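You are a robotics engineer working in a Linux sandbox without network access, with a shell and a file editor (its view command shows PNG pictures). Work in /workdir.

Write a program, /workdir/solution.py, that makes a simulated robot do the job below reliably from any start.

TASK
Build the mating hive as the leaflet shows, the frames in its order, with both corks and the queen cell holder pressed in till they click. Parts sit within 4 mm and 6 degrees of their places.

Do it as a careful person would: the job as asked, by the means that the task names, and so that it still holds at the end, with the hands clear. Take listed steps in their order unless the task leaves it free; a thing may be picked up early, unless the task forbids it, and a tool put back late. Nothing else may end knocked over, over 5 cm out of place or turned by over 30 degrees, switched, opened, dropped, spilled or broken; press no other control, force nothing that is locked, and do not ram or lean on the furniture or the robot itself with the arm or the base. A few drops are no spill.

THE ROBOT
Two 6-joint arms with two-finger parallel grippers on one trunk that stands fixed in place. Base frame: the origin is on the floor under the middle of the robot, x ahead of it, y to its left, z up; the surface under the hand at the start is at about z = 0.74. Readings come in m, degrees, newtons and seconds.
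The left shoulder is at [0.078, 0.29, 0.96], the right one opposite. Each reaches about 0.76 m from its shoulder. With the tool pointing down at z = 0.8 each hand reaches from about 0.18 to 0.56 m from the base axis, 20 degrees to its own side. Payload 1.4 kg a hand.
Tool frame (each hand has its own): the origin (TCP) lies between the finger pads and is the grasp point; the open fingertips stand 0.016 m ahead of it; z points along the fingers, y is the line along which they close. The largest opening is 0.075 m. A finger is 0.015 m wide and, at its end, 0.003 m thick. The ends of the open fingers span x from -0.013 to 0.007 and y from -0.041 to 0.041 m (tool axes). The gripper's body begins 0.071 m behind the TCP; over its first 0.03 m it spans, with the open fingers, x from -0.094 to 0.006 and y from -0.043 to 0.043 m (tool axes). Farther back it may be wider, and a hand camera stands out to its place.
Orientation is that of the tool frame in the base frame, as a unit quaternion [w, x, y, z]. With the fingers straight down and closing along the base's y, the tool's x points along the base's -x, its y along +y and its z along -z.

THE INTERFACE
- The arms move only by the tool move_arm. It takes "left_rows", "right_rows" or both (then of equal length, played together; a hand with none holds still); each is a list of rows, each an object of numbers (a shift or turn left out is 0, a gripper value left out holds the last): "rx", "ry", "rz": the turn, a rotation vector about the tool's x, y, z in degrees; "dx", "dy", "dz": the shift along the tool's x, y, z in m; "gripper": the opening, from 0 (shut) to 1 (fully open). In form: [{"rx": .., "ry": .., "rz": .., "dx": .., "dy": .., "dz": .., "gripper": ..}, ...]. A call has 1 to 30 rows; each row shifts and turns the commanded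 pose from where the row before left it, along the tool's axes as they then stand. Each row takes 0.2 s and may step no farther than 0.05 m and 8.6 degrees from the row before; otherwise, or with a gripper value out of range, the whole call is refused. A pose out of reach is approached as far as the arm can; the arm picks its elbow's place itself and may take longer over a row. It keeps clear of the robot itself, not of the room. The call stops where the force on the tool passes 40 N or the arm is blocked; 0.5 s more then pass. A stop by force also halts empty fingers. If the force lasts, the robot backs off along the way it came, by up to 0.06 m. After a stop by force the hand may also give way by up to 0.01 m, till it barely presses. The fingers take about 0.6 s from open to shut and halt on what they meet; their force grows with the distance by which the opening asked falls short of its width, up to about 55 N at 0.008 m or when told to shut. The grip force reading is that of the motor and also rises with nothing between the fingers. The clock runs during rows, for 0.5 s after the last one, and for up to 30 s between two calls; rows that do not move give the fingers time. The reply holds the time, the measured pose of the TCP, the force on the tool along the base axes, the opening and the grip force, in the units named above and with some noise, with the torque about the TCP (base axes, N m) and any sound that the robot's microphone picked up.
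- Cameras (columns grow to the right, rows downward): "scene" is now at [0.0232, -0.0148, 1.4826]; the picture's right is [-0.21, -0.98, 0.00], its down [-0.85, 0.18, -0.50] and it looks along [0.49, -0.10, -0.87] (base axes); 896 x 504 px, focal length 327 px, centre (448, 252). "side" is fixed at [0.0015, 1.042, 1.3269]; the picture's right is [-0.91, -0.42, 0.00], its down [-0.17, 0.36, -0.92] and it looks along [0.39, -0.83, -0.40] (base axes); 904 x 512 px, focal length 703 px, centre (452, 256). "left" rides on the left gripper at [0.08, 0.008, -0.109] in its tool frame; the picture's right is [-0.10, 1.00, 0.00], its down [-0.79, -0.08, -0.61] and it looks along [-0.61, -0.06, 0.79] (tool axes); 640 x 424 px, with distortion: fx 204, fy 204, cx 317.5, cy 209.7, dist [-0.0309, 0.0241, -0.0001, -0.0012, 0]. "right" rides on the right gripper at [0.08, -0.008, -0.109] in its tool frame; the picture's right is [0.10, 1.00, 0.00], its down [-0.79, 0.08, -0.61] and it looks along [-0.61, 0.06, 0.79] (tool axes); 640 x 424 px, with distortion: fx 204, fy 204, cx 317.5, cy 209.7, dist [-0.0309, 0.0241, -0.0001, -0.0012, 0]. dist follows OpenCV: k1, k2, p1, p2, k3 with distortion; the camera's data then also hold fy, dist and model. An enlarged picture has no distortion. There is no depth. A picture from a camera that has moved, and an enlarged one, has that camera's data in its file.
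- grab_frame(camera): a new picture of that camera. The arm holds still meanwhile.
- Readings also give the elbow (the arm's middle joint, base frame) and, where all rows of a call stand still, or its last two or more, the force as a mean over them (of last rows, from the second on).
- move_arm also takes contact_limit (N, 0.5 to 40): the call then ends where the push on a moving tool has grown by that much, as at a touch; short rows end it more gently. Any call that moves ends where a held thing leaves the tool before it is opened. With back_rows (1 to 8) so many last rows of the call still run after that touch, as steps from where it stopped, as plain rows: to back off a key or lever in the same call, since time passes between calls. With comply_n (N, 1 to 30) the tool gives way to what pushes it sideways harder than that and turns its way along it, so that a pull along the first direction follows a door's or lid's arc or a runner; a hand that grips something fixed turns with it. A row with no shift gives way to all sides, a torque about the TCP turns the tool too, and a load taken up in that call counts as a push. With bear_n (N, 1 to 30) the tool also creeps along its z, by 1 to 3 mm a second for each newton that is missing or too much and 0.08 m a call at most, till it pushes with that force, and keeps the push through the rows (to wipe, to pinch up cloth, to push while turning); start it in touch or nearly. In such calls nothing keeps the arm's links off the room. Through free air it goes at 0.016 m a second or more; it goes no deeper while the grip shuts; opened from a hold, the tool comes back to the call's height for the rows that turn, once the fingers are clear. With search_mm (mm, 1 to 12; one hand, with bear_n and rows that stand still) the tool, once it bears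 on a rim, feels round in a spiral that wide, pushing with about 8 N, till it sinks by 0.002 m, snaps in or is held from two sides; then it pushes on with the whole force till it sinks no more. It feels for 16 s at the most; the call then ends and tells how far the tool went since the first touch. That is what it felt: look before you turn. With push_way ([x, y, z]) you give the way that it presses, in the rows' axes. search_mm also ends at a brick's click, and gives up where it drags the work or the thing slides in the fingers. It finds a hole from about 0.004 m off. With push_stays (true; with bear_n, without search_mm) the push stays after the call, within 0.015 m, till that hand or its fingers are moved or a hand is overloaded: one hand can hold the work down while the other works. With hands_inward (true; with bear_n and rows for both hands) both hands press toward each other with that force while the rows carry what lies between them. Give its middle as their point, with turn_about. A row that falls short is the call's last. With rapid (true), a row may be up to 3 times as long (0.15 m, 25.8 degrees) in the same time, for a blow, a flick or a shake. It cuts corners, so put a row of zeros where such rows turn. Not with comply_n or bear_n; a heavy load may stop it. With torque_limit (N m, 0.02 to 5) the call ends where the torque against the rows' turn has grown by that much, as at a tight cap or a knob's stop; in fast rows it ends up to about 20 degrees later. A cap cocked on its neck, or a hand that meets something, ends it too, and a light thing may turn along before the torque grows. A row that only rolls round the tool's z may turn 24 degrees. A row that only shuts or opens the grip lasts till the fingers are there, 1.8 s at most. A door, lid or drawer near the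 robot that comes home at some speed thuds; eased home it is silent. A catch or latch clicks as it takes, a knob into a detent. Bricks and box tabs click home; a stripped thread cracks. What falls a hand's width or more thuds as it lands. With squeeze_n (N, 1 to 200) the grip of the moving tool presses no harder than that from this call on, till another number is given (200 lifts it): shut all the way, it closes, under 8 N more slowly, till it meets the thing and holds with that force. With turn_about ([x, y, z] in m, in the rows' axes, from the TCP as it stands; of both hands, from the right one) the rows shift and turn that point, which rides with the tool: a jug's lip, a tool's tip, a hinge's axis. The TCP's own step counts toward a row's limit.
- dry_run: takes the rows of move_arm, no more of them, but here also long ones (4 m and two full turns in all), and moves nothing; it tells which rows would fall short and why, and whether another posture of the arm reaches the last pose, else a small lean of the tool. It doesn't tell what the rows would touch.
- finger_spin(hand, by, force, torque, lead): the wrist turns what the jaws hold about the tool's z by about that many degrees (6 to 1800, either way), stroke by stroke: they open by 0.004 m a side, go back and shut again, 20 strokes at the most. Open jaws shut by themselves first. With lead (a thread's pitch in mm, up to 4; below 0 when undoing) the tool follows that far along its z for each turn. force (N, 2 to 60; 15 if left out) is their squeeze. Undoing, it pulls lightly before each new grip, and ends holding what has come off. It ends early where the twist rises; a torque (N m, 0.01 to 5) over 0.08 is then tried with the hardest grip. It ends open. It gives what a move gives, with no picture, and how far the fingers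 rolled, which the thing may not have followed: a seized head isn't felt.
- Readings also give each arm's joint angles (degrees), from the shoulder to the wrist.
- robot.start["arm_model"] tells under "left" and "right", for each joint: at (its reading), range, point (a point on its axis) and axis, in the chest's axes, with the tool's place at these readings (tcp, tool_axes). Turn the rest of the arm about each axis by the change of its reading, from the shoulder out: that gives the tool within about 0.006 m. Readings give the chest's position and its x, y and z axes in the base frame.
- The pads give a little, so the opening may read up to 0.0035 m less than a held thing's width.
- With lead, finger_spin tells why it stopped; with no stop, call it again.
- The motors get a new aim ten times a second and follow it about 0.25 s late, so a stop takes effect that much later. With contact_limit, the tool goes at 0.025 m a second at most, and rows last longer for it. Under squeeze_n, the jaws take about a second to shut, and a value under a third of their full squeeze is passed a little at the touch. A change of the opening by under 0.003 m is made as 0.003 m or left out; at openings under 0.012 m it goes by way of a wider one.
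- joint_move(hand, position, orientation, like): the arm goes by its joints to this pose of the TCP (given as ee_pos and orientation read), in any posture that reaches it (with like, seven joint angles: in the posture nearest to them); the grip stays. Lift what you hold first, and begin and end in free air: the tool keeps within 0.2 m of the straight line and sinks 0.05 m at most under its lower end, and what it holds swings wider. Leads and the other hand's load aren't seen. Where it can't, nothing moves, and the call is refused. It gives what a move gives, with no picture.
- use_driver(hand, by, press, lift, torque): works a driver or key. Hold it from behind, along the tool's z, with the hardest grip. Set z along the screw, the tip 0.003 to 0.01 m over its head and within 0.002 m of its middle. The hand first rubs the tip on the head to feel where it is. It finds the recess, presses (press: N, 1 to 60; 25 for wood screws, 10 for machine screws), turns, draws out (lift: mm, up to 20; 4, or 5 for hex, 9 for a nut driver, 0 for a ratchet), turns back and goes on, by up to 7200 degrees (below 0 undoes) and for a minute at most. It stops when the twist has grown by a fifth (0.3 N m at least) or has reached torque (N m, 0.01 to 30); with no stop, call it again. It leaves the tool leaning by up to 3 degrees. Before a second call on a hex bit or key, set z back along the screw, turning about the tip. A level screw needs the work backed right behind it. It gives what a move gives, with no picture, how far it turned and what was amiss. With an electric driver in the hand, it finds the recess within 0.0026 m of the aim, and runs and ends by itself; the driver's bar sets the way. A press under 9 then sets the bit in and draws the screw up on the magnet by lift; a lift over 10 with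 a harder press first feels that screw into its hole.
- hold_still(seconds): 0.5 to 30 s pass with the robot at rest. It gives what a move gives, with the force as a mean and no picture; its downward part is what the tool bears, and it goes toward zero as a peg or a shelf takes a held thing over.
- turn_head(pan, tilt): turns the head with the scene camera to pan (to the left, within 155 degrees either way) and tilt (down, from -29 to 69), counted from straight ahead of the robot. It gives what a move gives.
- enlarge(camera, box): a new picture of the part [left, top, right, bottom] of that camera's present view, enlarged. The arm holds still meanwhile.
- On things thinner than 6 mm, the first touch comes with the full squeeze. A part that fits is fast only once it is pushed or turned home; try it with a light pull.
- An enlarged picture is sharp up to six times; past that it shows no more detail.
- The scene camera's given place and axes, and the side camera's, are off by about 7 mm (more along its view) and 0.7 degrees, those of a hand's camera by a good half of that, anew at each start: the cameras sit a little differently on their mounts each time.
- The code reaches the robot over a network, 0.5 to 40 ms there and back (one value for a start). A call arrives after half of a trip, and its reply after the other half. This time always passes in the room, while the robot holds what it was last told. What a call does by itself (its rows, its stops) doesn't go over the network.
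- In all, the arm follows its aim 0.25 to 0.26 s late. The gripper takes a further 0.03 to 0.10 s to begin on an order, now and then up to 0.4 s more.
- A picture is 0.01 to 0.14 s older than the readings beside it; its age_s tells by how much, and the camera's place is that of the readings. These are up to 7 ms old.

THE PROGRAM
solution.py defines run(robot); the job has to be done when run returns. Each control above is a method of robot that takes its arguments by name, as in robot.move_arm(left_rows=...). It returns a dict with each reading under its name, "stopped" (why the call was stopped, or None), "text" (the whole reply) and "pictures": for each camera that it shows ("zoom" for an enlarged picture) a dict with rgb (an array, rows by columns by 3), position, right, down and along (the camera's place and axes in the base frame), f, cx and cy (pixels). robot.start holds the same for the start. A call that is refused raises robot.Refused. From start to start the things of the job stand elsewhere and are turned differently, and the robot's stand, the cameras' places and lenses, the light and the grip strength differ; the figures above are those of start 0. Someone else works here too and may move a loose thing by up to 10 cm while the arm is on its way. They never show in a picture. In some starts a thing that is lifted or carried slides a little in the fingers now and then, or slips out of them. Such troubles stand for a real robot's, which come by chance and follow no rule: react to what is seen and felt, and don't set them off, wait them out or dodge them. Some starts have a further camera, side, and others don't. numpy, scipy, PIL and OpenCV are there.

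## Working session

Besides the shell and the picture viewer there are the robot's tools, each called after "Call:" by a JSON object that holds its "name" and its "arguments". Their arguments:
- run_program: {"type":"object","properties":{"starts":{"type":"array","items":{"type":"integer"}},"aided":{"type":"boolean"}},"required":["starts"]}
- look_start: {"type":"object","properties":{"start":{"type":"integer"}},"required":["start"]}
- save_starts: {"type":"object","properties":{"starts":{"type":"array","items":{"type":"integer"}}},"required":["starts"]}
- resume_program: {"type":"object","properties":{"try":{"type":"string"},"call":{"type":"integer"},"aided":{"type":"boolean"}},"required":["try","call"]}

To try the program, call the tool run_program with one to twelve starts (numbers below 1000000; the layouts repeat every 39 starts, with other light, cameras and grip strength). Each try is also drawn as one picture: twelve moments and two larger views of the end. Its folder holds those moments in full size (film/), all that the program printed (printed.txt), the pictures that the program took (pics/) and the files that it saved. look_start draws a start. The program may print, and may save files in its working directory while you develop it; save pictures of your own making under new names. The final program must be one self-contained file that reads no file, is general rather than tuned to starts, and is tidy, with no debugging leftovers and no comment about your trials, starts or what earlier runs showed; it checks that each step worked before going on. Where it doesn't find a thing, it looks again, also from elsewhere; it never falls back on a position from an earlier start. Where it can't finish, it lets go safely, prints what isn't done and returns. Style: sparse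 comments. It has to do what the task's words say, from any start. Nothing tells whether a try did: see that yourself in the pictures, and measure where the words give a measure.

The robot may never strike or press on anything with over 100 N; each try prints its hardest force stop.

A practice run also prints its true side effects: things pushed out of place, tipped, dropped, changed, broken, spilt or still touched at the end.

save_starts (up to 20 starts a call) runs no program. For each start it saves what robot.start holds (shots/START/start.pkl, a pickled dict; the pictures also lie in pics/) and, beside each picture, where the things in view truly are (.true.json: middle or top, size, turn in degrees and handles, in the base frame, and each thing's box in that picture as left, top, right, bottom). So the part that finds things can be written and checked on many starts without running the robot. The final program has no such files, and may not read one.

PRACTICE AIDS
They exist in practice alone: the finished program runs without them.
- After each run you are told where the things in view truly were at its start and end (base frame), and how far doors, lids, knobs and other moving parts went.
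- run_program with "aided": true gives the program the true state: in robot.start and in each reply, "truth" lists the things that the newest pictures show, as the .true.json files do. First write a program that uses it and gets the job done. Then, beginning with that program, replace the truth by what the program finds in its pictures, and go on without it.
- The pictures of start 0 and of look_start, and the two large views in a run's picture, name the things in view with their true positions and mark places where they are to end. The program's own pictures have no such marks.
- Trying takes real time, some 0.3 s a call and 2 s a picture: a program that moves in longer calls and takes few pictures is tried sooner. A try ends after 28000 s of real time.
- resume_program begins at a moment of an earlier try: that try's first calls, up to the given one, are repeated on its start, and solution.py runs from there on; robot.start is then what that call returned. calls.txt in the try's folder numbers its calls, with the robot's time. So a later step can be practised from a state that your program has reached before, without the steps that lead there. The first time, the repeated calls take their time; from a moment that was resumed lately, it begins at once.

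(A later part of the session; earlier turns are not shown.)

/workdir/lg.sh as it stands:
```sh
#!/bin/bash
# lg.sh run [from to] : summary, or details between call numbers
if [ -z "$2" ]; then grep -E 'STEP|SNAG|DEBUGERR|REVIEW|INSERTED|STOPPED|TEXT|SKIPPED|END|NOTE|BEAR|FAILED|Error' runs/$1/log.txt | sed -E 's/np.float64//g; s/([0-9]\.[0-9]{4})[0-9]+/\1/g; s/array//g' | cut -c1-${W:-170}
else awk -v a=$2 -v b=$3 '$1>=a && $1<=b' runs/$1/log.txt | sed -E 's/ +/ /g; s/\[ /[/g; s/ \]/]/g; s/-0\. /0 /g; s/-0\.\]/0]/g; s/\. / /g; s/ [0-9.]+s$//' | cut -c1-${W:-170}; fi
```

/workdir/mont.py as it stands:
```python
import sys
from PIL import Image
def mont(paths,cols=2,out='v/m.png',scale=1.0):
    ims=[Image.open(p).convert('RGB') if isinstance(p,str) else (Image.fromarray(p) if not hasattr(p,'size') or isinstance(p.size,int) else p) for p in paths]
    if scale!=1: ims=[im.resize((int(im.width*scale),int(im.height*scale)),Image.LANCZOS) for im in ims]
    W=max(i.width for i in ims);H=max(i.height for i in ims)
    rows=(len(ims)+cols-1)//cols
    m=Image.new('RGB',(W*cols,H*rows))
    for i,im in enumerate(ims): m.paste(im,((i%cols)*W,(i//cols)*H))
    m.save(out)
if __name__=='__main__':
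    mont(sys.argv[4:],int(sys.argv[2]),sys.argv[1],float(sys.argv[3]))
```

```bash
cd /workdir; cat src/e_find.py
```

```text
# ---------------------------------------------------------------- finding things

REGION = np.array([[0.1, -0.95], [0.95, 0.5]])


def in_region(p):
    return np.all((p[..., :2] > REGION[0]) & (p[..., :2] < REGION[1]), -1)


class Colours:
    """How much more each pixel of a shrunken view looks like each paint than like the table."""

    def __init__(self, view, known):
        self.view = view
        self.step = max(1, int(view.f / 400), int(view.f * 0.0015 / (view.T[2, 3] - TABLE_Z)))
        w, h = view.size // self.step
        self.tone = tone(cv2.resize(view.rgb[:h * self.step, :w * self.step], (w, h), interpolation=cv2.INTER_AREA))
        self.uv = (np.stack(np.meshgrid(np.arange(w), np.arange(h)), -1) + 0.5) * self.step - 0.5
        self.ground = view.on_level(self.uv, TABLE_Z)
        self.open = (view.rays(self.uv) @ view.T[2, :3] < -0.1) & (view.rgb[::self.step, ::self.step].max(2)[:h, :w] > 0)
        self.open[[0, -1]] = self.open[:, [0, -1]] = False
        self.cover(known)
        near = self.open & in_region(self.ground) & (np.linalg.norm(self.tone[..., 1:] - (0.19, 0.21), axis=2) < 0.12)
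        self.tone -= np.median(self.tone[near], 0) if near.sum() > 50 else np.array([3.57, 0.19, 0.21], np.float32)
        self.maps = {}

    def cover(self, things):
        mask = np.ones(self.open.shape, np.uint8)
        for thing in things:
            local = carry(inv(self.view.T) @ thing.T, thing.shape.corners)
            px = (self.view.pixels(local) + 0.5) / self.step - 0.5
            for a, b in zip(thing.shape.first, thing.shape.first[1:]):
                if local[a:b, 2].max() > 0.01:
                    cv2.fillConvexPoly(mask, cv2.convexHull(np.round(px[a:b].clip(-2e4, 2e4)).astype(np.int32)), 0)
        self.open &= mask > 0

    def like(self, paint, sun=0):
        if (paint, sun) not in self.maps:
            if PAINTS[paint] == 'any':
                like = np.max([self.like(PAINTS.index(p), sun) for p in ('red', 'yellow', 'green', 'blue')], 0)
            else:
                top, flank = (TONES[paint] + sun * X).astype(np.float32)
                scale = 1 / np.array([0.22] + [0.05 + 0.14 * np.linalg.norm(top[1:] + flank[1:]) / 2] * 2, np.float32)
                d, way = (self.tone - top) * scale, (flank - top) * scale
                s = np.clip(d @ way / (way @ way + 1e-6), -0.4, 1.2)
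                like = 1 / (1 + np.sum((d - s[..., None] * way) ** 2, 2) / 2) ** 2
            if PAINTS[paint] == 'paper':
                like = cv2.morphologyEx(like, cv2.MORPH_CLOSE, np.ones((int(0.055 * self.view.f / self.step),) * 2))
            self.maps[paint, sun] = like
        return self.maps[paint, sun]

    def odds(self, paint, sun=0):
        like = self.like(paint, sun)
        return np.where(self.open, 1.5 * like / (like + self.like(0, sun) + 0.15) - 0.5, 0)

    def index(self, pts):
        h, w = self.open.shape
        px = ((self.view.project(pts) + 0.5) / self.step).astype(np.int32)
        return px[..., 1].clip(0, h - 1) * w + px[..., 0].clip(0, w - 1)


def turned_about_z(pts, angle):
    c, s = np.cos(angle)[..., None], np.sin(angle)[..., None]
    return np.stack([c * pts[..., 0] - s * pts[..., 1], s * pts[..., 0] + c * pts[..., 1], pts[..., 2] + 0 * c], -1)


def templates(view, group, rng, turns, count=110):
    """For each turn of a group to the line of sight: points on what is seen of it, their paints, and points just outside."""
    corners = np.vstack([carry(t.T, t.shape.corners) for t in group])
    middle = view.on_level(view.c, TABLE_Z) if view.T[2, 2] < -0.5 else np.r_[view.T[:2, 3] + 0.2 * view.T[:2, 2], TABLE_Z]
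    sight = np.arctan2(*(middle - view.T[:3, 3])[1::-1])
    points, paints, areas = [], [], []
    for k in range(turns):
        T = pose(middle, rot(Z * (sight + 2 * np.pi * k / turns)))
        px = view.project(carry(T, corners))
        pace = np.sqrt(np.prod(np.ptp(px, axis=0)) / 700)
        grid = np.stack(np.meshgrid(*[np.arange(a - 2 * pace, b + 2 * pace, pace) for a, b in zip(px.min(0), px.max(0))]), -1)
        uv = grid.reshape(-1, 2) + rng.uniform(-0.3, 0.3, (grid.size // 2, 2)) * pace
        depth, who, paint, _ = view.cast(uv, [Thing('', t.shape, T @ t.T) for t in group])
        seen = (who >= 0).reshape(grid.shape[:2])
        rim = np.flatnonzero(ndimage.binary_dilation(seen, iterations=2) & ~seen)
        on = np.flatnonzero(seen)
        weight = np.bincount(paint[on])[paint[on]] ** -0.5
        on, rim = rng.choice(on, count, p=weight / weight.sum()), rng.choice(rim, count // 2)
        points.append(carry(inv(T), np.vstack([carry(view.T, view.rays(uv[on]) * depth[on, None]), view.on_level(uv[rim], TABLE_Z)])))
        paints.append(paint[on])
        areas.append(seen.sum() * pace ** 2)
    return np.array(points), np.array(paints), np.array(areas) / max(areas)


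def propose(colours, group, rng, allowed, most, sun, turns=16):
    """The places on the table (score, pose) where a group of things, given about the origin, fits the colours best."""
    view = colours.view
    points, paints, areas = templates(view, group, rng, turns)
    used, paints = np.unique(paints, return_inverse=True)
    paints = paints.reshape(turns, -1)
    odds = np.array([colours.odds(p, sun).ravel() for p in used], np.float32)
    main = np.bincount(paints.ravel()).argmax()
    count, size = paints.shape[1], np.ptp(points[..., :2])

    def judge(x):
        k = np.round((x[:, 2] - np.arctan2(x[:, 1] - view.T[1, 3], x[:, 0] - view.T[0, 3])) * turns / (2 * np.pi)).astype(int) % turns
        i = colours.index(turned_about_z(points[k], x[:, 2]) + np.c_[x[:, :2], np.full(len(x), TABLE_Z)][:, None])
        score = odds[paints[k], i[:, :count]].mean(1) - 0.6 * odds[main, i[:, count:]].clip(0).mean(1)
        return np.where(in_region(x) & allowed(x), score * areas[k] ** 0.3, -1)

    def seeds(paint, n):
        weight = odds[paint].clip(0).astype(float) ** 2 * in_region(colours.ground).ravel()
        weight = weight / (cv2.blur(weight.reshape(colours.open.shape), (31, 31)).ravel().clip(0) + 0.1) + 1e-12
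        uv = colours.uv.reshape(-1, 2)[rng.choice(len(weight), n, p=weight / weight.sum())]
        k, j = np.array(np.nonzero(paints == paint))[:, rng.integers(np.sum(paints == paint), size=n)]
        p = view.on_level(uv, TABLE_Z + points[k, j, 2:])
        yaw = np.arctan2(p[:, 1] - view.T[1, 3], p[:, 0] - view.T[0, 3]) + (k + rng.uniform(-0.5, 0.5, n)) * 2 * np.pi / turns
        return np.c_[p[:, :2] - turned_about_z(points[k, j][:, None], yaw)[:, 0, :2], yaw]

    x = np.vstack([seeds(paint, int(12000 * n / paints.size)) for paint, n in enumerate(np.bincount(paints.ravel())) if n > 0.15 * paints.size])
    x = x[np.argsort(~allowed(x), kind='stable')[:max(500, np.sum(allowed(x)))]]
    for keep, spread in ((60, 0.1), (40, 0.06), (24, 0.035), (16, 0.02), (12, 0.012), (most, 0)):
        score, best = judge(x), []
        free = score.copy()
        for _ in range(keep):
            best.append(free.argmax())
            d = x - x[best[-1]]
            free -= (np.hypot(d[:, 0], d[:, 1]) < 0.3 * size) * np.where(np.cos(d[:, 2]) > 0.8, 9, 0.1)
        x = x[best]
        if spread:
            x = np.vstack([x, np.repeat(x, 40, 0) + rng.standard_normal((40 * keep, 3)) * spread * (size, size, 3)])
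    return [(s, pose((a, b, TABLE_Z), rot(Z * c))) for s, (a, b, c) in zip(score[best], x)]


def find_leaflet(colours):
    """The leaflet's pose on the table: the one with paper just within the sheet's border and none just beyond it."""
    rng = np.random.default_rng(0)
    across, up = rng.uniform((-235, -25), (235, 326), (3000, 2)).T
    beyond = np.maximum(np.abs(across) - 210, np.abs(up - 150.5) - 150.5)
    sheet = np.c_[across, 0.482 * up, 4 + 0.877 * up][beyond > -25] * MM
    weight = (-np.sign(beyond) / (1 + up / 100))[beyond > -25]
    odds = colours.odds(PAINTS.index('paper')).ravel()
    x = rng.uniform((0.5, -0.6, -2.1), (0.95, 0.3, -1), (4000, 3))
    for spread in (0.03, 0.02, 0.01, 0.005, 0.003, 0):
        score = odds[colours.index(turned_about_z(sheet, x[:, 2]) + np.c_[x[:, :2], np.full(len(x), TABLE_Z)][:, None])] @ weight
        x = np.repeat(x[np.argsort(-score)[:20]], 50, 0) + rng.standard_normal((1000, 3)) * spread * (1, 1, 4)
    return pose((*x[0, :2], TABLE_Z), rot(Z * x[0, 2]))


def lying(shape, up):
    """A shape's pose on the ground at the origin with one of its own directions upward."""
    up = unit(up)
    R = tool_pose((0, 0, 0), up, Y if abs(up[1]) < 0.9 else Z).T
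    middle = carry(R, shape.centre)
    return pose((-middle[0], -middle[1], -carry(R, shape.corners)[:, 2].min()), R)


def sight_axes(view, p):
    return tool_pose(p, p - view.T[:3, 3], view.T[:3, 1])


def anywhere(x):
    return x[:, 0] < 0.78


def around(p, radius):
    return lambda x: np.linalg.norm(x[:, :2] - p[:2], axis=1) < radius


def find(colours, groups, hiders, allowed=anywhere, lean=1.2, good=0.85):
    """Where one of some groups is in the view, fitted to its edges: (merit, things)."""
    best = (0.0, None)
    for most, sun in ((4, 0), (5, 0.5), (7, 0), (10, 0)):
        rng = np.random.default_rng(most)
        guesses = sorted(((s, k, T) for k, g in enumerate(groups) for s, T in propose(colours, g, rng, allowed, most, sun)), key=lambda g: -g[0])
        for score, k, T in guesses[:1 + (most - 1) * min(len(groups), 3)]:
            if score < max(0.05, 0.5 * guesses[0][0]):
                break
            things = [Thing(t.name, t.shape, T @ t.T) for t in groups[k]]
            centre, slack = things[0].centre, max(3.0, 70 * things[0].shape.radius)
            ways = np.hstack([leeway((slack, slack, max(4 + lean / 3, 0.9 * slack)), 0, sight_axes(colours.view, centre)), leeway(0, (lean, lean, 4))])
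            merit = merit_of(fit([colours.view], things, hiders, [Unknown(things, centre, ways)], 150))
            if slack > 5 and 0.2 < merit < 0.8:
                merit = merit_of(fit([colours.view], things, hiders, [Unknown(things, things[0].centre, 0.7 * ways)], 150))

            # A patch of sun on the table has the colour of cork.
            merit += 0.5 * score - 0.13 * (things[0].name == 'cork')
            if merit > best[0]:
                best = merit, things
        if best[0] > good:
            break
    return best
```

```bash
cd /workdir; cat src/d_see.py
```

```text
# ---------------------------------------------------------------- pictures

TABLE_Z = 0.74
BANDS = (7, 11, 17)
TONE = np.array([[0.25, 0.25, 0.25], [1.0, -1.0, 0.0], [0.4, 0.4, -0.8]], np.float32)


def tone(rgb):
    """Brightness and two colour axes, on a log scale."""
    return np.log(np.asarray(rgb, np.float32) + 25) @ TONE.T


class View:
    """A picture without distortion and the pose of its camera (x right, y down, z along)."""

    def __init__(self, pic):
        self.f, self.c = float(pic['f']), np.array([pic['cx'], pic['cy']], float) - 0.5
        self.rgb = np.ascontiguousarray(pic['rgb'], np.uint8)
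        if pic.get('dist') is not None:
            K = np.array([[self.f, 0, self.c[0]], [0, self.f, self.c[1]], [0, 0, 1]])
            self.rgb = cv2.undistort(self.rgb, K, np.array(pic['dist'], float))
        self.size = np.array(self.rgb.shape[1::-1])
        self.told = tool_pose(pic['position'], pic['along'], np.array(pic['down'], float))
        self.T, self.close = self.told, bool(self.told[2, 3] < 1.3)
        self.soft = cv2.GaussianBlur(self.rgb.astype(np.float32), (0, 0), 0.8)

    def pixels(self, local):
        return local[..., :2] / np.maximum(local[..., 2:], 1e-3) * self.f + self.c

    def project(self, pts):
        return self.pixels(carry(inv(self.T), pts))

    def rays(self, uv):
        uv = np.asarray(uv, float)
        return np.concatenate([(uv - self.c) / self.f, np.ones(uv.shape[:-1] + (1,))], -1)

    def on_level(self, uv, z):
        d = self.rays(uv) @ self.T[:3, :3].T
        return self.T[:3, 3] + d * ((z - self.T[2, 3]) / d[..., 2:])

    def inside(self, uv, rim=3):
        return np.all((uv >= rim) & (uv <= self.size - 1 - rim), -1)

    def cast(self, uv, things):
        """What the rays through these pixels meet first: depth, index of the thing, index of the paint, expected tone."""
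        rays = self.rays(uv)
        depth, who = np.full(len(uv), np.inf), np.full(len(uv), -1)
        paint, up = np.zeros(len(uv), int), np.ones(len(uv))
        for k, thing in enumerate(things):
            M = inv(self.T) @ thing.T
            shape = thing.shape
            local = carry(M, shape.corners)
            px = self.pixels(local)
            low, high = np.minimum.reduceat(px, shape.first[:-1]), np.maximum.reduceat(px, shape.first[:-1])
            ahead = np.maximum.reduceat(local[:, 2], shape.first[:-1]) > 0.01
            some = np.flatnonzero(np.all((uv >= px.min(0)) & (uv <= px.max(0)), 1))
            if not len(some):
                continue
            u, v = uv[some].T
            eye, dirs = inv(M)[:3, 3], rays[some] @ M[:3, :3]
            for j in np.flatnonzero(ahead & np.all((high >= 0) & (low <= self.size), 1)):
                pick = np.flatnonzero((u >= low[j, 0]) & (u <= high[j, 0]) & (v >= low[j, 1]) & (v <= high[j, 1]))
                if not len(pick):
                    continue
                solid = shape.solids[j]
                slope = dirs[pick] @ solid.planes[:, :3].T
                t = -(solid.planes[:, :3] @ eye + solid.planes[:, 3]) / np.where(slope == 0, 1e-12, slope)
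                enter = np.where(slope < 0, t, -np.inf)
                face, near = enter.argmax(1), enter.max(1)
                hit = (near < np.where(slope >= 0, t, np.inf).min(1)) & (near > 0) & (near < depth[some[pick]])
                i = some[pick[hit]]
                depth[i], who[i], paint[i] = near[hit], k, solid.paint
                up[i] = solid.planes[face[hit], :3] @ thing.T[2, :3]
        up = np.clip(up, -0.3, 1)[:, None]
        return depth, who, paint, TONES[paint, 0] * up + TONES[paint, 1] * (1 - up)


class Edges:
    """The visible edge points of some things in a view, and how well the picture fits them at each offset."""

    def __init__(self, view, things, hiders, reach, most):
        self.view = view
        rows = []
        for k, thing in enumerate(things):
            s, M = thing.shape, inv(view.T) @ thing.T
            sight = inv(M)[:3, 3] - s.pts
            f1, f2 = [np.sum(sight * n, 1) / np.linalg.norm(sight, axis=1) for n in (s.n1, s.n2)]
            local = carry(M, s.pts)
            uv = view.pixels(local)
            along = view.pixels(local + 0.1 * MM * s.dirs @ M[:3, :3].T) - uv
            pace = np.linalg.norm(along, axis=1) * 10 + 1e-9
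            i = np.flatnonzero(np.where(s.smooth, f1 * f2 < 0, np.maximum(f1, f2) > 0.005) & (local[:, 2] > 0.02) & view.inside(uv, 4)
                               & (s.rank < pace / 2.5))
            rank = s.rank[i] / pace[i]
            i = i[np.argsort(rank)[:most]]
            rows.append((np.full(len(i), k), i, local[i], uv[i], along[i] * 10 / pace[i, None]))
        who, index, local, uv, along = [np.concatenate(c) for c in zip(*rows)]
        normal = along[:, ::-1] * [-1, 1]
        n = len(uv)
        self.uv = uv
        if not n:
            return
        probes = np.vstack([uv] + [uv + s * d * normal for d in (1.6,) + BANDS * view.close for s in (-1, 1)])
        depth, hit, _, colour = view.cast(probes, list(things) + list(hiders))
        depth, hit, colour = depth.reshape(-1, n), hit.reshape(-1, n), colour.reshape(-1, n, 3)
        step = colour[2] - colour[1]
        size = np.linalg.norm(step, axis=1)
        jump = np.abs(np.minimum(depth[1], 9) - np.minimum(depth[2], 9)) > 0.008
        clear = (depth[0] > local[:, 2] - 0.6 * MM) & np.all((depth[1:3] > local[:, 2] - 0.01) | (hit[1:3] == who), 0)
        same = (hit[3:].reshape(-1, 2, n) == hit[1:3]) & (hit[1:3] >= 0) & (np.abs(colour[3:].reshape(-1, 2, n, 3) - colour[1:3]).max(-1) < 0.01)
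        ahead = view.rays(uv) @ view.T[2, :3] < -0.1
        blind = view.close & np.any(hit[1:3] < 0, 0) & ~(ahead & np.all(np.abs(view.on_level(uv, TABLE_Z)[:, :2] - (0.45, -0.2)) < (0.3, 0.6), 1))
        if view.close:
            clear &= ~np.any(hit[3:5] != hit[1:3], 0) | (hit[1] != hit[2]) | (size > 0.3)
        keep = clear & ((size > 0.06) | jump) & (carry(view.T, local)[:, 2] > TABLE_Z - 0.02)
        self.who, self.index, self.local = who[keep], index[keep], local[keep]
        self.uv, self.normal, self.along = uv[keep], normal[keep], along[keep]
        self.step, self.flat = (step * ~blind[:, None])[keep], np.cumprod(same, 0).sum(0)[:, keep]
        self.trust = np.clip(size / 0.25 + 0.6 * jump * view.close, 0.3, 1)[keep]
        self.reach = int(reach)
        if len(self.uv):
            self.measure()
            if view.close:
                self.trust *= self.balance() * np.array([0.4 if t.base in things else 1 for t in things])[self.who]

    def balance(self):
        """Weights that give a thing's edges the same say in each direction, however few run that way."""
        way = (np.arctan2(*self.normal.T) / np.pi * 12 + 12.5).astype(int) % 12
        count = np.zeros((self.who.max() + 1, 12))
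        np.add.at(count, (self.who, way), self.trust / np.bincount(self.who, self.trust)[self.who])
        weight = 1 / ndimage.convolve1d(count, [0.6, 1, 0.6], mode='wrap').clip(0.1)
        return weight[self.who, way] / np.sum(weight * count, 1)[self.who]

    def measure(self):
        t = np.arange(-self.reach - 3, self.reach + 4, dtype=np.float32)
        line = (self.uv[:, None] + t[:, None] * self.normal[:, None]).astype(np.float32)
        strip = 0
        for s in (-1.5, 0, 1.5):
            m = line + (s * self.along[:, None]).astype(np.float32)
            strip = strip + cv2.remap(self.view.soft, m[..., 0], m[..., 1], cv2.INTER_LINEAR, borderMode=cv2.BORDER_REPLICATE) / 3
        shade = tone(strip)
        self.slope = np.linalg.norm(strip[:, 4:-2] - strip[:, 2:-4], axis=2)
        step = shade[:, 5:-1] - shade[:, 1:-5]
        size = np.linalg.norm(step, axis=2)
        want = self.step[:, None] + X * np.clip(step[..., :1] - self.step[:, None, :1], -0.25, 0.25) * self.view.close
        agree = np.sum(step * want, 2) / (size * np.linalg.norm(want, axis=2) + 1e-6)
        want = np.linalg.norm(self.step, axis=1)[:, None]
        agree = np.where(want > 0.06, 0.08 + 0.92 * np.clip(agree + 0.1, 0, 1) ** 2, 0.7)
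        peak = self.slope >= ndimage.maximum_filter1d(self.slope, 3, axis=1)
        peak[:, [0, -1]] = False
        half = 0.03 + 0.25 * want
        clutter = np.zeros(self.slope.shape, np.float32)
        for k, band in enumerate(BANDS):
            for s, flat in zip((-1, 1), self.flat):
                kernel = (s * np.arange(-band, band + 1) > 3) & (np.abs(np.arange(-band, band + 1)) < band - 1)
                clutter = np.maximum(clutter, cv2.dilate(self.slope, kernel[None].astype(np.uint8)) * (flat == k + 1)[:, None])
        self.score = peak * agree * size ** 2 / (size ** 2 + half ** 2) * self.slope / (self.slope + 5) / (1 + (clutter / (0.6 * self.slope + 6)) ** 2)

    def pull(self):
        """How far each point moves across its edge (pixels) per metre that it shifts in the room."""
        z = self.local[:, 2:]
        g = np.hstack([self.normal, -np.sum(self.normal * self.local[:, :2], 1, keepdims=True) / z]) * self.view.f / z
        return g @ self.view.T[:3, :3].T

    def match(self, offset, width):
        """The best edge near the given offsets: its offset and score."""
        t = np.arange(-self.reach, self.reach + 1)
        rows = np.arange(len(offset))
        k = np.clip((self.score / (1 + ((t - offset[:, None]) / width) ** 2)).argmax(1), 1, len(t) - 2)
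        a, b, c = [self.slope[rows, k + d] for d in (-1, 0, 1)]
        return t[k] + np.clip((a - c) / np.minimum(2 * (a - 2 * b + c), -1e-6), -0.6, 0.6), self.score[rows, k]


def leeway(mm, degrees, axes=None):
    """The ways (shift, turn) in which a pose may be off, as columns of one standard deviation."""
    R = np.eye(3) if axes is None else axes[:3, :3]
    sigma = np.r_[np.broadcast_to(mm, 3) * MM, np.radians(np.broadcast_to(degrees, 3))]
    return (np.kron(np.eye(2), R) * sigma)[:, sigma > 0]


def motion(twist, pivot):
    R = rot(twist[3:])
    return pose(pivot + twist[:3] - R @ pivot, R)


class Unknown:
    """Things, or cameras, that are off by one common rigid motion about a pivot."""

    def __init__(self, members, pivot, ways):
        self.members, self.pivot, self.ways = list(members), np.array(pivot, float), ways
        self.start = [m.T for m in members]
        self.x, self.doubt = np.zeros(ways.shape[1]), ways @ ways.T

    def leave(self, member):
        kept = [(m, T) for m, T in zip(self.members, self.start) if m is not member]
        self.members, self.start = [m for m, _ in kept], [T for _, T in kept]

    def set(self, x):
        self.x = x
        M = motion(self.ways @ x, self.pivot)
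        for m, T in zip(self.members, self.start):
            m.T = M @ T

    def effect(self, edges, things):
        g, pts = edges.pull(), carry(edges.view.T, edges.local)
        J = np.hstack([g, np.cross(pts - self.pivot - self.ways[:3] @ self.x, g)]) @ self.ways
        if edges.view in self.members:
            return -J
        return J * np.isin(edges.who, [k for k, t in enumerate(things) if t in self.members])[:, None]


def hunt(sets, J, x, rng):
    """A wide search for the unknowns, on the edge scores at hand."""
    reach = max(e.reach for e in sets)
    score = np.vstack([np.pad(e.score * e.trust[:, None], ((0, 0), (reach - e.reach,) * 2)) for e in sets]).astype(np.float32)
    rows = np.arange(len(score))[:, None] * (2 * reach + 1)
    strength, basis = np.linalg.eigh(J.T @ J / len(J))
    strength = np.sqrt(np.maximum(strength, 1e-9))
    tries = rng.standard_normal((len(x), 1500)) * rng.uniform(0.2, 1.4, 1500) - x[:, None]
    tries[:, 0] = 0
    width = max(1.5, reach / 5)
    while True:
        wide = cv2.GaussianBlur(cv2.dilate(score, np.ones((1, 2 * int(width / 2) + 1))), (0, 1), width / 2)
        wide -= 0.7 * wide.mean(1, keepdims=True)
        wide[:, [0, -1]] = 0
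        k = np.clip(J.astype(np.float32) @ tries.astype(np.float32) + (reach + 0.5), 0, 2 * reach).astype(np.int32)
        worth = wide.ravel()[k + rows].sum(0) / (len(J) + 25) - 0.002 * np.sum((tries + x[:, None]) ** 2, 0)
        best = tries[:, np.argsort(-worth)[:24]]
        if width < 1.2:
            return best[:, 0]
        spread = np.minimum(0.45 * width / strength, 0.5)[:, None]
        tries = np.tile(best, 25) + basis @ (spread * rng.standard_normal((len(x), 600)) * rng.uniform(0.2, 1, 600))
        tries[:, :24] = best
        width *= 0.75


def merit_of(shares):
    shares = np.array(list(shares.values())).reshape(-1, 2)
    return shares[:, 0] @ shares[:, 1] / (shares[:, 1].sum() + 8)


def fit(views, things, hiders, unknowns, most=500, wide=True, tries=1):
    """Moves the unknowns till the things' edges lie on the pictures' edges. Returns each thing's share of matched edge."""
    results, start = [], [u.x for u in unknowns]
    for seed in range(tries):
        for u, x in zip(unknowns, start):
            u.set(x)
        shares = descend(views, things, hiders, unknowns, most, wide and seed != 1, np.random.default_rng(seed))
        results.append((merit_of(shares) - 0.004 * sum(u.x @ u.x for u in unknowns), shares, [(u.x, u.doubt) for u in unknowns]))
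        if results[-1][0] > 0.75:
            break
    _, shares, states = max(results, key=lambda r: r[0])
    for u, (x, u.doubt) in zip(unknowns, states):
        u.set(x)
    return shares


def descend(views, things, hiders, unknowns, most, wide, rng):
    cuts = np.cumsum([len(u.x) for u in unknowns])[:-1]
    share = {t: (0.0, 0) for t in things}
    for stage in range(0 if wide else 1, 3 if things else 0):
        sets = [Edges(v, things, hiders, 6, most // 2 if stage == 0 else most) for v in views]
        sets = [e for e in sets if len(e.uv) > 4]
        if not sets:
            break
        Js = [np.hstack([u.effect(e, things) for u in unknowns]) for e in sets]
        J, x = np.vstack(Js), np.concatenate([u.x for u in unknowns])
        dx = np.zeros(len(x))
        if stage == 0:
            for e, Je in zip(sets, Js):
                e.reach = int(np.clip(2.5 * np.percentile(np.linalg.norm(Je, axis=1), 85), 6, 90))
                e.measure()
            dx = hunt(sets, J, x, rng)
        trust = np.concatenate([e.trust for e in sets])
        for width in (2.5, 1.8, 1.2, 1.0, 1.0):
            found, score = np.hstack([e.match(Je @ dx, 1.5 * width) for e, Je in zip(sets, Js)])
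            miss = found - J @ dx
            w = 0.6 * trust * score / (1 + (miss / width) ** 2) ** 2
            H = (J.T * w) @ J + np.eye(len(x))
            dx = dx + np.linalg.solve(H, J.T @ (w * miss) - x - dx)
        spread = np.linalg.inv(H)
        for u, i in zip(unknowns, np.split(np.arange(len(x)), cuts)):
            u.set((x + dx)[i])
            u.doubt = u.ways @ spread[np.ix_(i, i)] @ u.ways.T
        who = np.concatenate([e.who for e in sets])
        good = np.minimum(score / 0.4, 1) * (np.abs(found - J @ dx) < 1.6)
        share = {t: (np.sum((good * trust)[who == k]) / (np.sum(trust[who == k]) + 1e-6), int(np.sum(who == k)))
                 for k, t in enumerate(things)}
    return share


class Scene:
    """A view and all that stands in it."""

    def __init__(self, view, everything):
        self.view, self.everything = view, everything

    def match(self, things, unknowns, most=500, wide=True):
        return fit([self.view], things, [t for t in self.everything if t and t not in things], unknowns, most, wide, 3 if wide else 1)

    def seek(self, things, members, pivot, ways, most=500):
        """Fits within the usual leeway or, where that fits badly, within a wider one. Returns the unknown and its widening."""
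        usual, wide = Unknown(members, pivot, ways), Unknown(members, pivot, 3 * ways)
        merit = merit_of(self.match(things, [usual], most))
        if merit < 0.45 and merit_of(self.match(things, [wide], most)) > max(merit + 0.15, 0.55):
            return wide, 3
        usual.set(usual.x)
        return usual, 1


def mosaic(pics):
    """One picture made of enlarged tiles of the same camera."""
    f = pics[0]['f']
    boxes = np.array([np.array([-p['cx'], -p['cy'], p['rgb'].shape[1] - p['cx'], p['rgb'].shape[0] - p['cy']]) * f / p['f'] for p in pics])
    low, high = np.ceil(boxes[:, :2].min(0)), np.floor(boxes[:, 2:].max(0))
    size = tuple(int(v) for v in high - low)
    rgb = np.zeros(size[::-1] + (3,), np.uint8)
    for p, box in zip(pics, boxes):
        k = f / p['f']
        M = np.column_stack([k * np.eye(2), box[:2] - low + (k - 1) / 2])
        cv2.warpAffine(p['rgb'], M, size, rgb, cv2.INTER_CUBIC, cv2.BORDER_TRANSPARENT)
    return View({**pics[0], 'rgb': rgb, 'cx': -low[0], 'cy': -low[1]})
```

```bash
cd /workdir; W=200 ./lg.sh 023_start50 | sed -n '/STEP 6/,/STEP 7/p'; W=200 ./lg.sh 023_start50 298 345
```

```text
 298 STEP 6 feeder real 1206s clock 698
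 312 STOPPED stopped in row 5 (right hand): the held thing left the tool; the commanded pose is now the measured one
 312 SNAG stopped in row 5 (right hand): the held thing left the tool; the commanded pose is now the measured one ['step', 'advance', 'pick', 'glide', 'play']
 325 NOTE search [] missing []
 325 REVIEW missing [] [('feeder', ([194.4, 202.5, 779.8]))]
 325 NOTE scan  ['feeder']
 328 NOTE search [('feeder', ([194.4, 202.6, 780.6]), ([0., 0., 1.]), np.True_)] missing []
 328 NOTE shove feeder   [194.4 202.6 780.6]
 328 NOTE slide None inf None False
 328 SNAG no way to get at the feeder ['_run_code', '<module>', 'run', 'step', 'advance']
 339 NOTE search [] missing []
 339 REVIEW missing [] []
 339 NOTE shove feeder   [194.4 202.6 780.6]
 339 NOTE slide None inf None False
 339 SNAG no way to get at the feeder ['_run_code', '<module>', 'run', 'step', 'advance']
 346 NOTE search [] missing []
 346 REVIEW missing [] []
 346 NOTE shove feeder   [194.4 202.6 780.6]
 346 NOTE slide None inf None False
 346 SNAG no way to get at the feeder ['_run_code', '<module>', 'run', 'step', 'advance']
 353 NOTE search [] missing []
 353 REVIEW missing [] []
 353 NOTE shove feeder   [194.4 202.6 780.6]
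 353 NOTE slide None inf None False
 353 SNAG no way to get at the feeder ['_run_code', '<module>', 'run', 'step', 'advance']
 360 NOTE search [] missing []
 360 REVIEW missing [] []
 360 NOTE shove feeder   [194.4 202.6 780.6]
 360 NOTE slide None inf None False
 360 SNAG no way to get at the feeder ['_run_code', '<module>', 'run', 'step', 'advance']
 367 NOTE search [] missing []
 367 REVIEW missing [] []
 367 NOTE shove feeder   [194.4 202.6 780.6]
 367 NOTE slide None inf None False
 367 SNAG no way to get at the feeder ['_run_code', '<module>', 'run', 'step', 'advance']
 374 NOTE search [] missing []
 374 REVIEW missing [] []
 374 NOTE shove feeder   [194.4 202.6 780.6]
 374 NOTE slide None inf None False
 374 SNAG no way to get at the feeder ['_run_code', '<module>', 'run', 'step', 'advance']
 374 SNAG no way to get at the feeder ['_run_module_as_main', '_run_code', '<module>', 'run']
 374 SKIPPED feeder no way to get at the feeder
 374 STEP 7 honey frame real 1747s clock 939
 298 look r f513 arm[-1.3 1.2 -1.5 0 0 0.4] m0.79 | entrance slide 0.72/198 [-0.4 -1.3 -0.5 1.2 0.7 0.2]
 298 INSERTED 
 298 STEP 6 feeder real 1206s clock 698
 298 PLAN feeder NONE [0, 0]
 298 PLAN feeder right set down 12.2 [43 0 81.4] y z [-0.3 0 -1.] S [336.4 -75.4 740.]
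 299 grip r [31.] ->30.7
 301 go r [69 51 48 75 77 -22.] qerr [-0.4 0.6 -0.4 0.5 -0.6 -0.5] sag [0.4 -0.7 0.5 -0.4 0.5 0.4]
 302 look r f517 arm[-1 2.9 -5 -0.6 -1 0.1] m0.81 | feeder 0.72/260 [0.2 -1.2 0 -0.1 0.1 0.4]
 303 go r [69 52 56 65 76 -22.] qerr [0.4 0 -0.3 0.3 0.6 0.2] sag [0.1 -0.6 0.9 -0.7 -0.1 0.2]
 304 look r f513 arm[-0.2 1.2 -1.2 0.1 -0.1 0.1] m0.83 | feeder 0.80/243 [0.1 -0.2 0 0 0 0.]
 305 glide r err [1.2 0.2 2.8 0.5 0 0.1] F [-0.3 -2.7 1.]
 306 look r f513 arm[0.9 -0.1 -0.3 0 -0.1 0.] m0.76 | feeder 0.77/228 [-0.2 0.3 -0.1 0 0 0.]
 307 glide r err [1.6 -0.3 1.8 0.4 -0.1 0.1] F [-1.1 -3.8 0.4]
 308 look r f516 arm[0.1 0.1 0.1 0 0 0] m0.74 | feeder 0.73/226 [-0.1 -0.2 -0.1 0 0 0.]
 309 glide r err [1.6 0 1.9 0.4 -0.1 0.1] F [-0.7 -3.5 0.6]
 310 look r f513 arm[0 0 0 0 0 0.] m0.74 | feeder 0.75/227 [0 0.1 -0.1 0 0 0.]
 311 grip r [22 17 0 0.] ->19.2
 312 STOPPED stopped in row 5 (right hand): the held thing left the tool; the commanded pose is now the measured one
 312 SNAG stopped in row 5 (right hand): the held thing left the tool; the commanded pose is now the measured one ['step', 'advance', 'pick', 'glide', 'play']
 312 RECOVER
 313 grip r [31.] ->31.0
 314 glide r err [-1.6 0.3 -1.2 0.2 0 -0.4] F [-0.7 -1.1 -3.3]
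 315 take_aim r moved [-0.8 0.2 -0.3 0.3 0 0] sag [0.1 -0.6 0.9 -0.7 -0.1 0.2] -> [0 -0.3 0.1 -0.1 -0.1 0.1]
 318 go r [-110 0 65 85 90 0.] qerr [0 -0.4 0.7 -0.3 -0.4 -0.1] sag [0 0.1 -0.6 0.2 0.3 0.1]
 325 NOTE search [] missing []
 325 REVIEW missing [] [('feeder', array([194.4, 202.5, 779.8]))]
 325 NOTE scan ['feeder']
 327 go l [14 25 104 73 83 24.] qerr [0.6 0 0 0.2 1 0.4] sag [-0.2 0.2 -0.2 0 -0.5 0]
 328 look l f363 arm[3.6 0 0.3 0 -0.7 0.3] m0.85
 328 NOTE search [('feeder', array([194.4, 202.6, 780.6]), array([0., 0., 1.]), np.True_)] missing []
 328 PLAN feeder NONE [0, 0]
 328 PLAN feeder NONE [0, 0]
 328 NOTE shove feeder [194.4 202.6 780.6]
 328 NOTE slide None inf None False
 328 SNAG no way to get at the feeder ['_run_code', '<module>', 'run', 'step', 'advance']
 328 RECOVER
 329 grip l [72.] ->71.7
 330 glide l err [-0.2 -2.2 -1.1 -0.2 -0.3 0.5] F [-4 0.5 0.6]
 332 go l [-110 0 65 85 90 0.] qerr [-0.4 -0.1 0 0 -0.8 0.] sag [0.2 0.3 -0.3 0 0.4 0]
 339 NOTE search [] missing []
 339 REVIEW missing [] []
 339 PLAN feeder NONE [0, 0]
 339 PLAN feeder NONE [0, 0]
 339 NOTE shove feeder [194.4 202.6 780.6]
 339 NOTE slide None inf None False
 339 SNAG no way to get at the feeder ['_run_code', '<module>', 'run', 'step', 'advance']
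 339 RECOVER
```

```bash
cd /workdir; W=200 ./lg.sh 023_start76 | sed -n '/STEP 17/,/STEP 18/p'
```

```text
 876 STEP 17 holder real 3380s clock 2251
 876 NOTE set_aside holder  [ 713.4 -117.2  750.5]
 876 NOTE shove holder   [ 713.4 -117.2  750.5]
 876 NOTE slide None inf None False
 876 SNAG no way to get at the holder ['_run_code', '<module>', 'run', 'step', 'advance']
 889 NOTE search [] missing []
 889 REVIEW missing [] []
 889 NOTE set_aside holder  [ 713.4 -117.2  750.5]
 889 NOTE shove holder   [ 713.4 -117.2  750.5]
 889 NOTE slide None inf None False
 889 SNAG no way to get at the holder ['_run_code', '<module>', 'run', 'step', 'advance']
 896 NOTE search [] missing []
 896 REVIEW missing [] []
 896 NOTE set_aside holder  [ 713.4 -117.2  750.5]
 896 NOTE shove holder   [ 713.4 -117.2  750.5]
 896 NOTE slide None inf None False
 896 SNAG no way to get at the holder ['_run_code', '<module>', 'run', 'step', 'advance']
 903 NOTE search [] missing []
 903 REVIEW missing [] []
 903 NOTE set_aside holder  [ 713.4 -117.2  750.5]
 903 NOTE shove holder   [ 713.4 -117.2  750.5]
 903 NOTE slide None inf None False
 903 SNAG no way to get at the holder ['_run_code', '<module>', 'run', 'step', 'advance']
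 910 NOTE search [] missing []
 910 REVIEW missing [] []
 910 NOTE set_aside holder  [ 713.4 -117.2  750.5]
 910 NOTE shove holder   [ 713.4 -117.2  750.5]
 910 NOTE slide None inf None False
 910 SNAG no way to get at the holder ['_run_code', '<module>', 'run', 'step', 'advance']
 917 NOTE search [] missing []
 917 REVIEW missing [] []
 917 NOTE set_aside holder  [ 713.4 -117.2  750.5]
 917 NOTE shove holder   [ 713.4 -117.2  750.5]
 917 NOTE slide None inf None False
 917 SNAG no way to get at the holder ['_run_code', '<module>', 'run', 'step', 'advance']
 924 NOTE search [] missing []
 924 REVIEW missing [] []
 924 NOTE set_aside holder  [ 713.4 -117.2  750.5]
 924 NOTE shove holder   [ 713.4 -117.2  750.5]
 924 NOTE slide None inf None False
 924 SNAG no way to get at the holder ['_run_code', '<module>', 'run', 'step', 'advance']
 931 NOTE search [] missing []
 931 REVIEW missing [] []
 931 NOTE set_aside holder  [ 713.4 -117.2  750.5]
 931 NOTE shove holder   [ 713.4 -117.2  750.5]
 931 NOTE slide None inf None False
 931 SNAG no way to get at the holder ['_run_code', '<module>', 'run', 'step', 'advance']
 931 SNAG no way to get at the holder ['_run_module_as_main', '_run_code', '<module>', 'run']
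 931 SKIPPED holder no way to get at the holder
 931 STEP 18 roof real 3521s clock 2316
```

```bash
cd /workdir; W=170 ./lg.sh 023_start76 | sed -n '1,/STEP 17/p' | grep -v -E "INSERTED|NOTE search \[\] missing \[\]" | cut -c1-170 | head -90; python3 mont.py /tmp/m.jpg 1 0.5 runs/023_start50/r0325.jpg runs/023_start76/s0013.jpg runs/023_start76/r0889.jpg
```

```text
  13 NOTE search [('tray', ([ 399.2, -246.1,  756.3]), ([0., 0., 1.]), np.True_), ('feeder', ([362.6, 323.4, 780.3]), ([ 0., -0.,  1.]), np.True_), ('cork', ([ 339.4, -13
  33 NOTE prepare
  33 NOTE scan 
  35 NOTE search [] missing ['vent slide']
  41 NOTE search [] missing ['vent slide']
  43 NOTE search [] missing ['vent slide']
  48 NOTE search [] missing ['vent slide']
  52 NOTE search [] missing ['vent slide']
  58 NOTE search [] missing ['vent slide']
  63 NOTE search [] missing ['vent slide']
  66 NOTE search [] missing ['vent slide']
  68 NOTE search [] missing ['vent slide']
  71 NOTE search [('vent slide', ([ 420.8, -240.4,  750.1]), ([-0. ,  0.9,  0.5]), np.True_)] missing []
  71 NOTE set_aside vent slide  [ 420.8 -240.4  750.1]
  74 NOTE fetch vent slide  [ 421.3 -240.9  750.4]
  89 NOTE scan  ['vent slide']
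  91 NOTE search [('vent slide', ([ 292.9, -166.9,  745. ]), ([0. , 0.9, 0.4]), np.True_)] missing []
  91 NOTE set_aside holder  [ 667.7 -113.6  750.7]
  95 NOTE fetch holder  [ 667.6 -113.9  750.3]
 101 SNAG the holder is not where it was ['free', 'set_aside', 'fetch', 'close_on', 'see_part']
 113 NOTE search [('holder', ([ 682.1, -114.6,  750.8]), ([1. , 0. , 0.1]), np.True_)] missing []
 113 REVIEW missing [] [('holder', ([ 682.1, -114.6,  750.8]))]
 113 NOTE prepare
 113 NOTE scan 
 113 NOTE set_aside holder  [ 682.1 -114.6  750.8]
 113 NOTE shove holder   [ 682.1 -114.6  750.8]
 113 NOTE slide drag 15.7706 right [-26.1 -43.3   0.    0.   -0.  -28.1]
 117 NOTE set_aside holder  [ 681.2 -114.3  751.7]
 121 NOTE fetch holder  [ 681.2 -113.7  751.5]
 132 STOPPED stopped in row 5 (right hand): the held thing left the tool; the commanded pose is now the measured one
 132 SNAG stopped in row 5 (right hand): the held thing left the tool; the commanded pose is now the measured one ['set_aside', 'fetch', 'close_on', 'grip', 'play']
 145 NOTE search [('holder', ([ 714. , -118.6,  750.2]), ([1. , 0. , 0.1]), np.True_)] missing []
 145 REVIEW missing [] [('holder', ([ 714. , -118.6,  750.2]))]
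 145 NOTE prepare
 145 NOTE scan 
 145 NOTE set_aside holder  [ 714.  -118.6  750.2]
 145 NOTE shove holder   [ 714.  -118.6  750.2]
 145 NOTE slide None inf None False
 145 NOTE shove hive    [ 540.8 -212.7  803.9]
 145 NOTE slide drag 2.3762 right [-39.7  -1.7   0.   -0.    0.    0.3]
 169 REVIEW missing [] [('hive', ([ 510.7, -214.9,  803.9])), ('entrance slide', ([ 275.2, -409.3,  749.3]))]
 169 NOTE shove hive    [ 510.7 -214.9  803.9]
 169 NOTE slide drag 3.1146 right [-9.8 -0.2  0.  -0.   0.   3.4]
 193 REVIEW missing [] [('hive', ([ 508.9, -216. ,  803.9]))]
 193 NOTE shove hive    [ 508.9 -216.   803.9]
 193 NOTE slide None inf None False
 193 NOTE set_aside holder  [ 714.1 -117.5  750.4]
 193 NOTE shove holder   [ 714.1 -117.5  750.4]
 193 NOTE slide None inf None False
 193 STEP 0 side wall real 940s clock 606
 208 NOTE hand_over left 
 252 STEP 1 side wall real 1235s clock 759
 282 STEP 2 vent wall real 1342s clock 829
 295 NOTE set_down left 
 336 STEP 3 entrance wall real 1526s clock 947
 349 NOTE set_down left 
 388 STEP 4 vent slide real 1712s clock 1078
 399 NOTE hand_over right 
 432 STEP 5 entrance slide real 1859s clock 1178
 439 NOTE set_aside entrance slide  [ 279.7 -418.9  733.6]
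 442 NOTE fetch entrance slide  [ 279.4 -418.9  733.6]
 459 NOTE scan  ['entrance slide']
 461 NOTE search [('entrance slide', ([ 292.6, -168.2,  745.4]), ([-0. ,  0.9,  0.4]), np.True_)] missing []
 475 NOTE hand_over left 
 507 STEP 6 feeder real 2113s clock 1372
 538 STEP 7 honey frame real 2219s clock 1444
 570 STEP 8 dark frame real 2335s clock 1530
 595 STEP 9 dark frame real 2424s clock 1579
 622 STEP 10 dark frame real 2511s clock 1634
 635 NOTE set_down left 
 671 STEP 11 honey frame real 2666s clock 1759
 684 NOTE set_down left 
 720 STEP 12 wax frame real 2831s clock 1884
 733 NOTE set_down left 
 767 STEP 13 dummy real 2990s clock 2001
 790 STEP 14 crown board real 3070s clock 2055
 813 STEP 15 cork real 3155s clock 2109
 834 NOTE press cork  [ 514.  -117.2  868.7]
 841 BEAR {'bear_n': 30, 'push_way': [-0.1684, 0.0072, 0.9856]} ["right joints allow a turn about the tool's z of: [220.0, -10.0]", 'heard: snap']
 843 STEP 16 cork real 3265s clock 2176
 866 NOTE press cork  [ 504.6 -285.   870.2]
 874 BEAR {'bear_n': 30, 'push_way': [-0.0097, -0.0073, 0.9999]} ["right joints allow a turn about the tool's z of: [220.0, -20.0]", 'heard: snap']
 876 STEP 17 holder real 3380s clock 2251
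```

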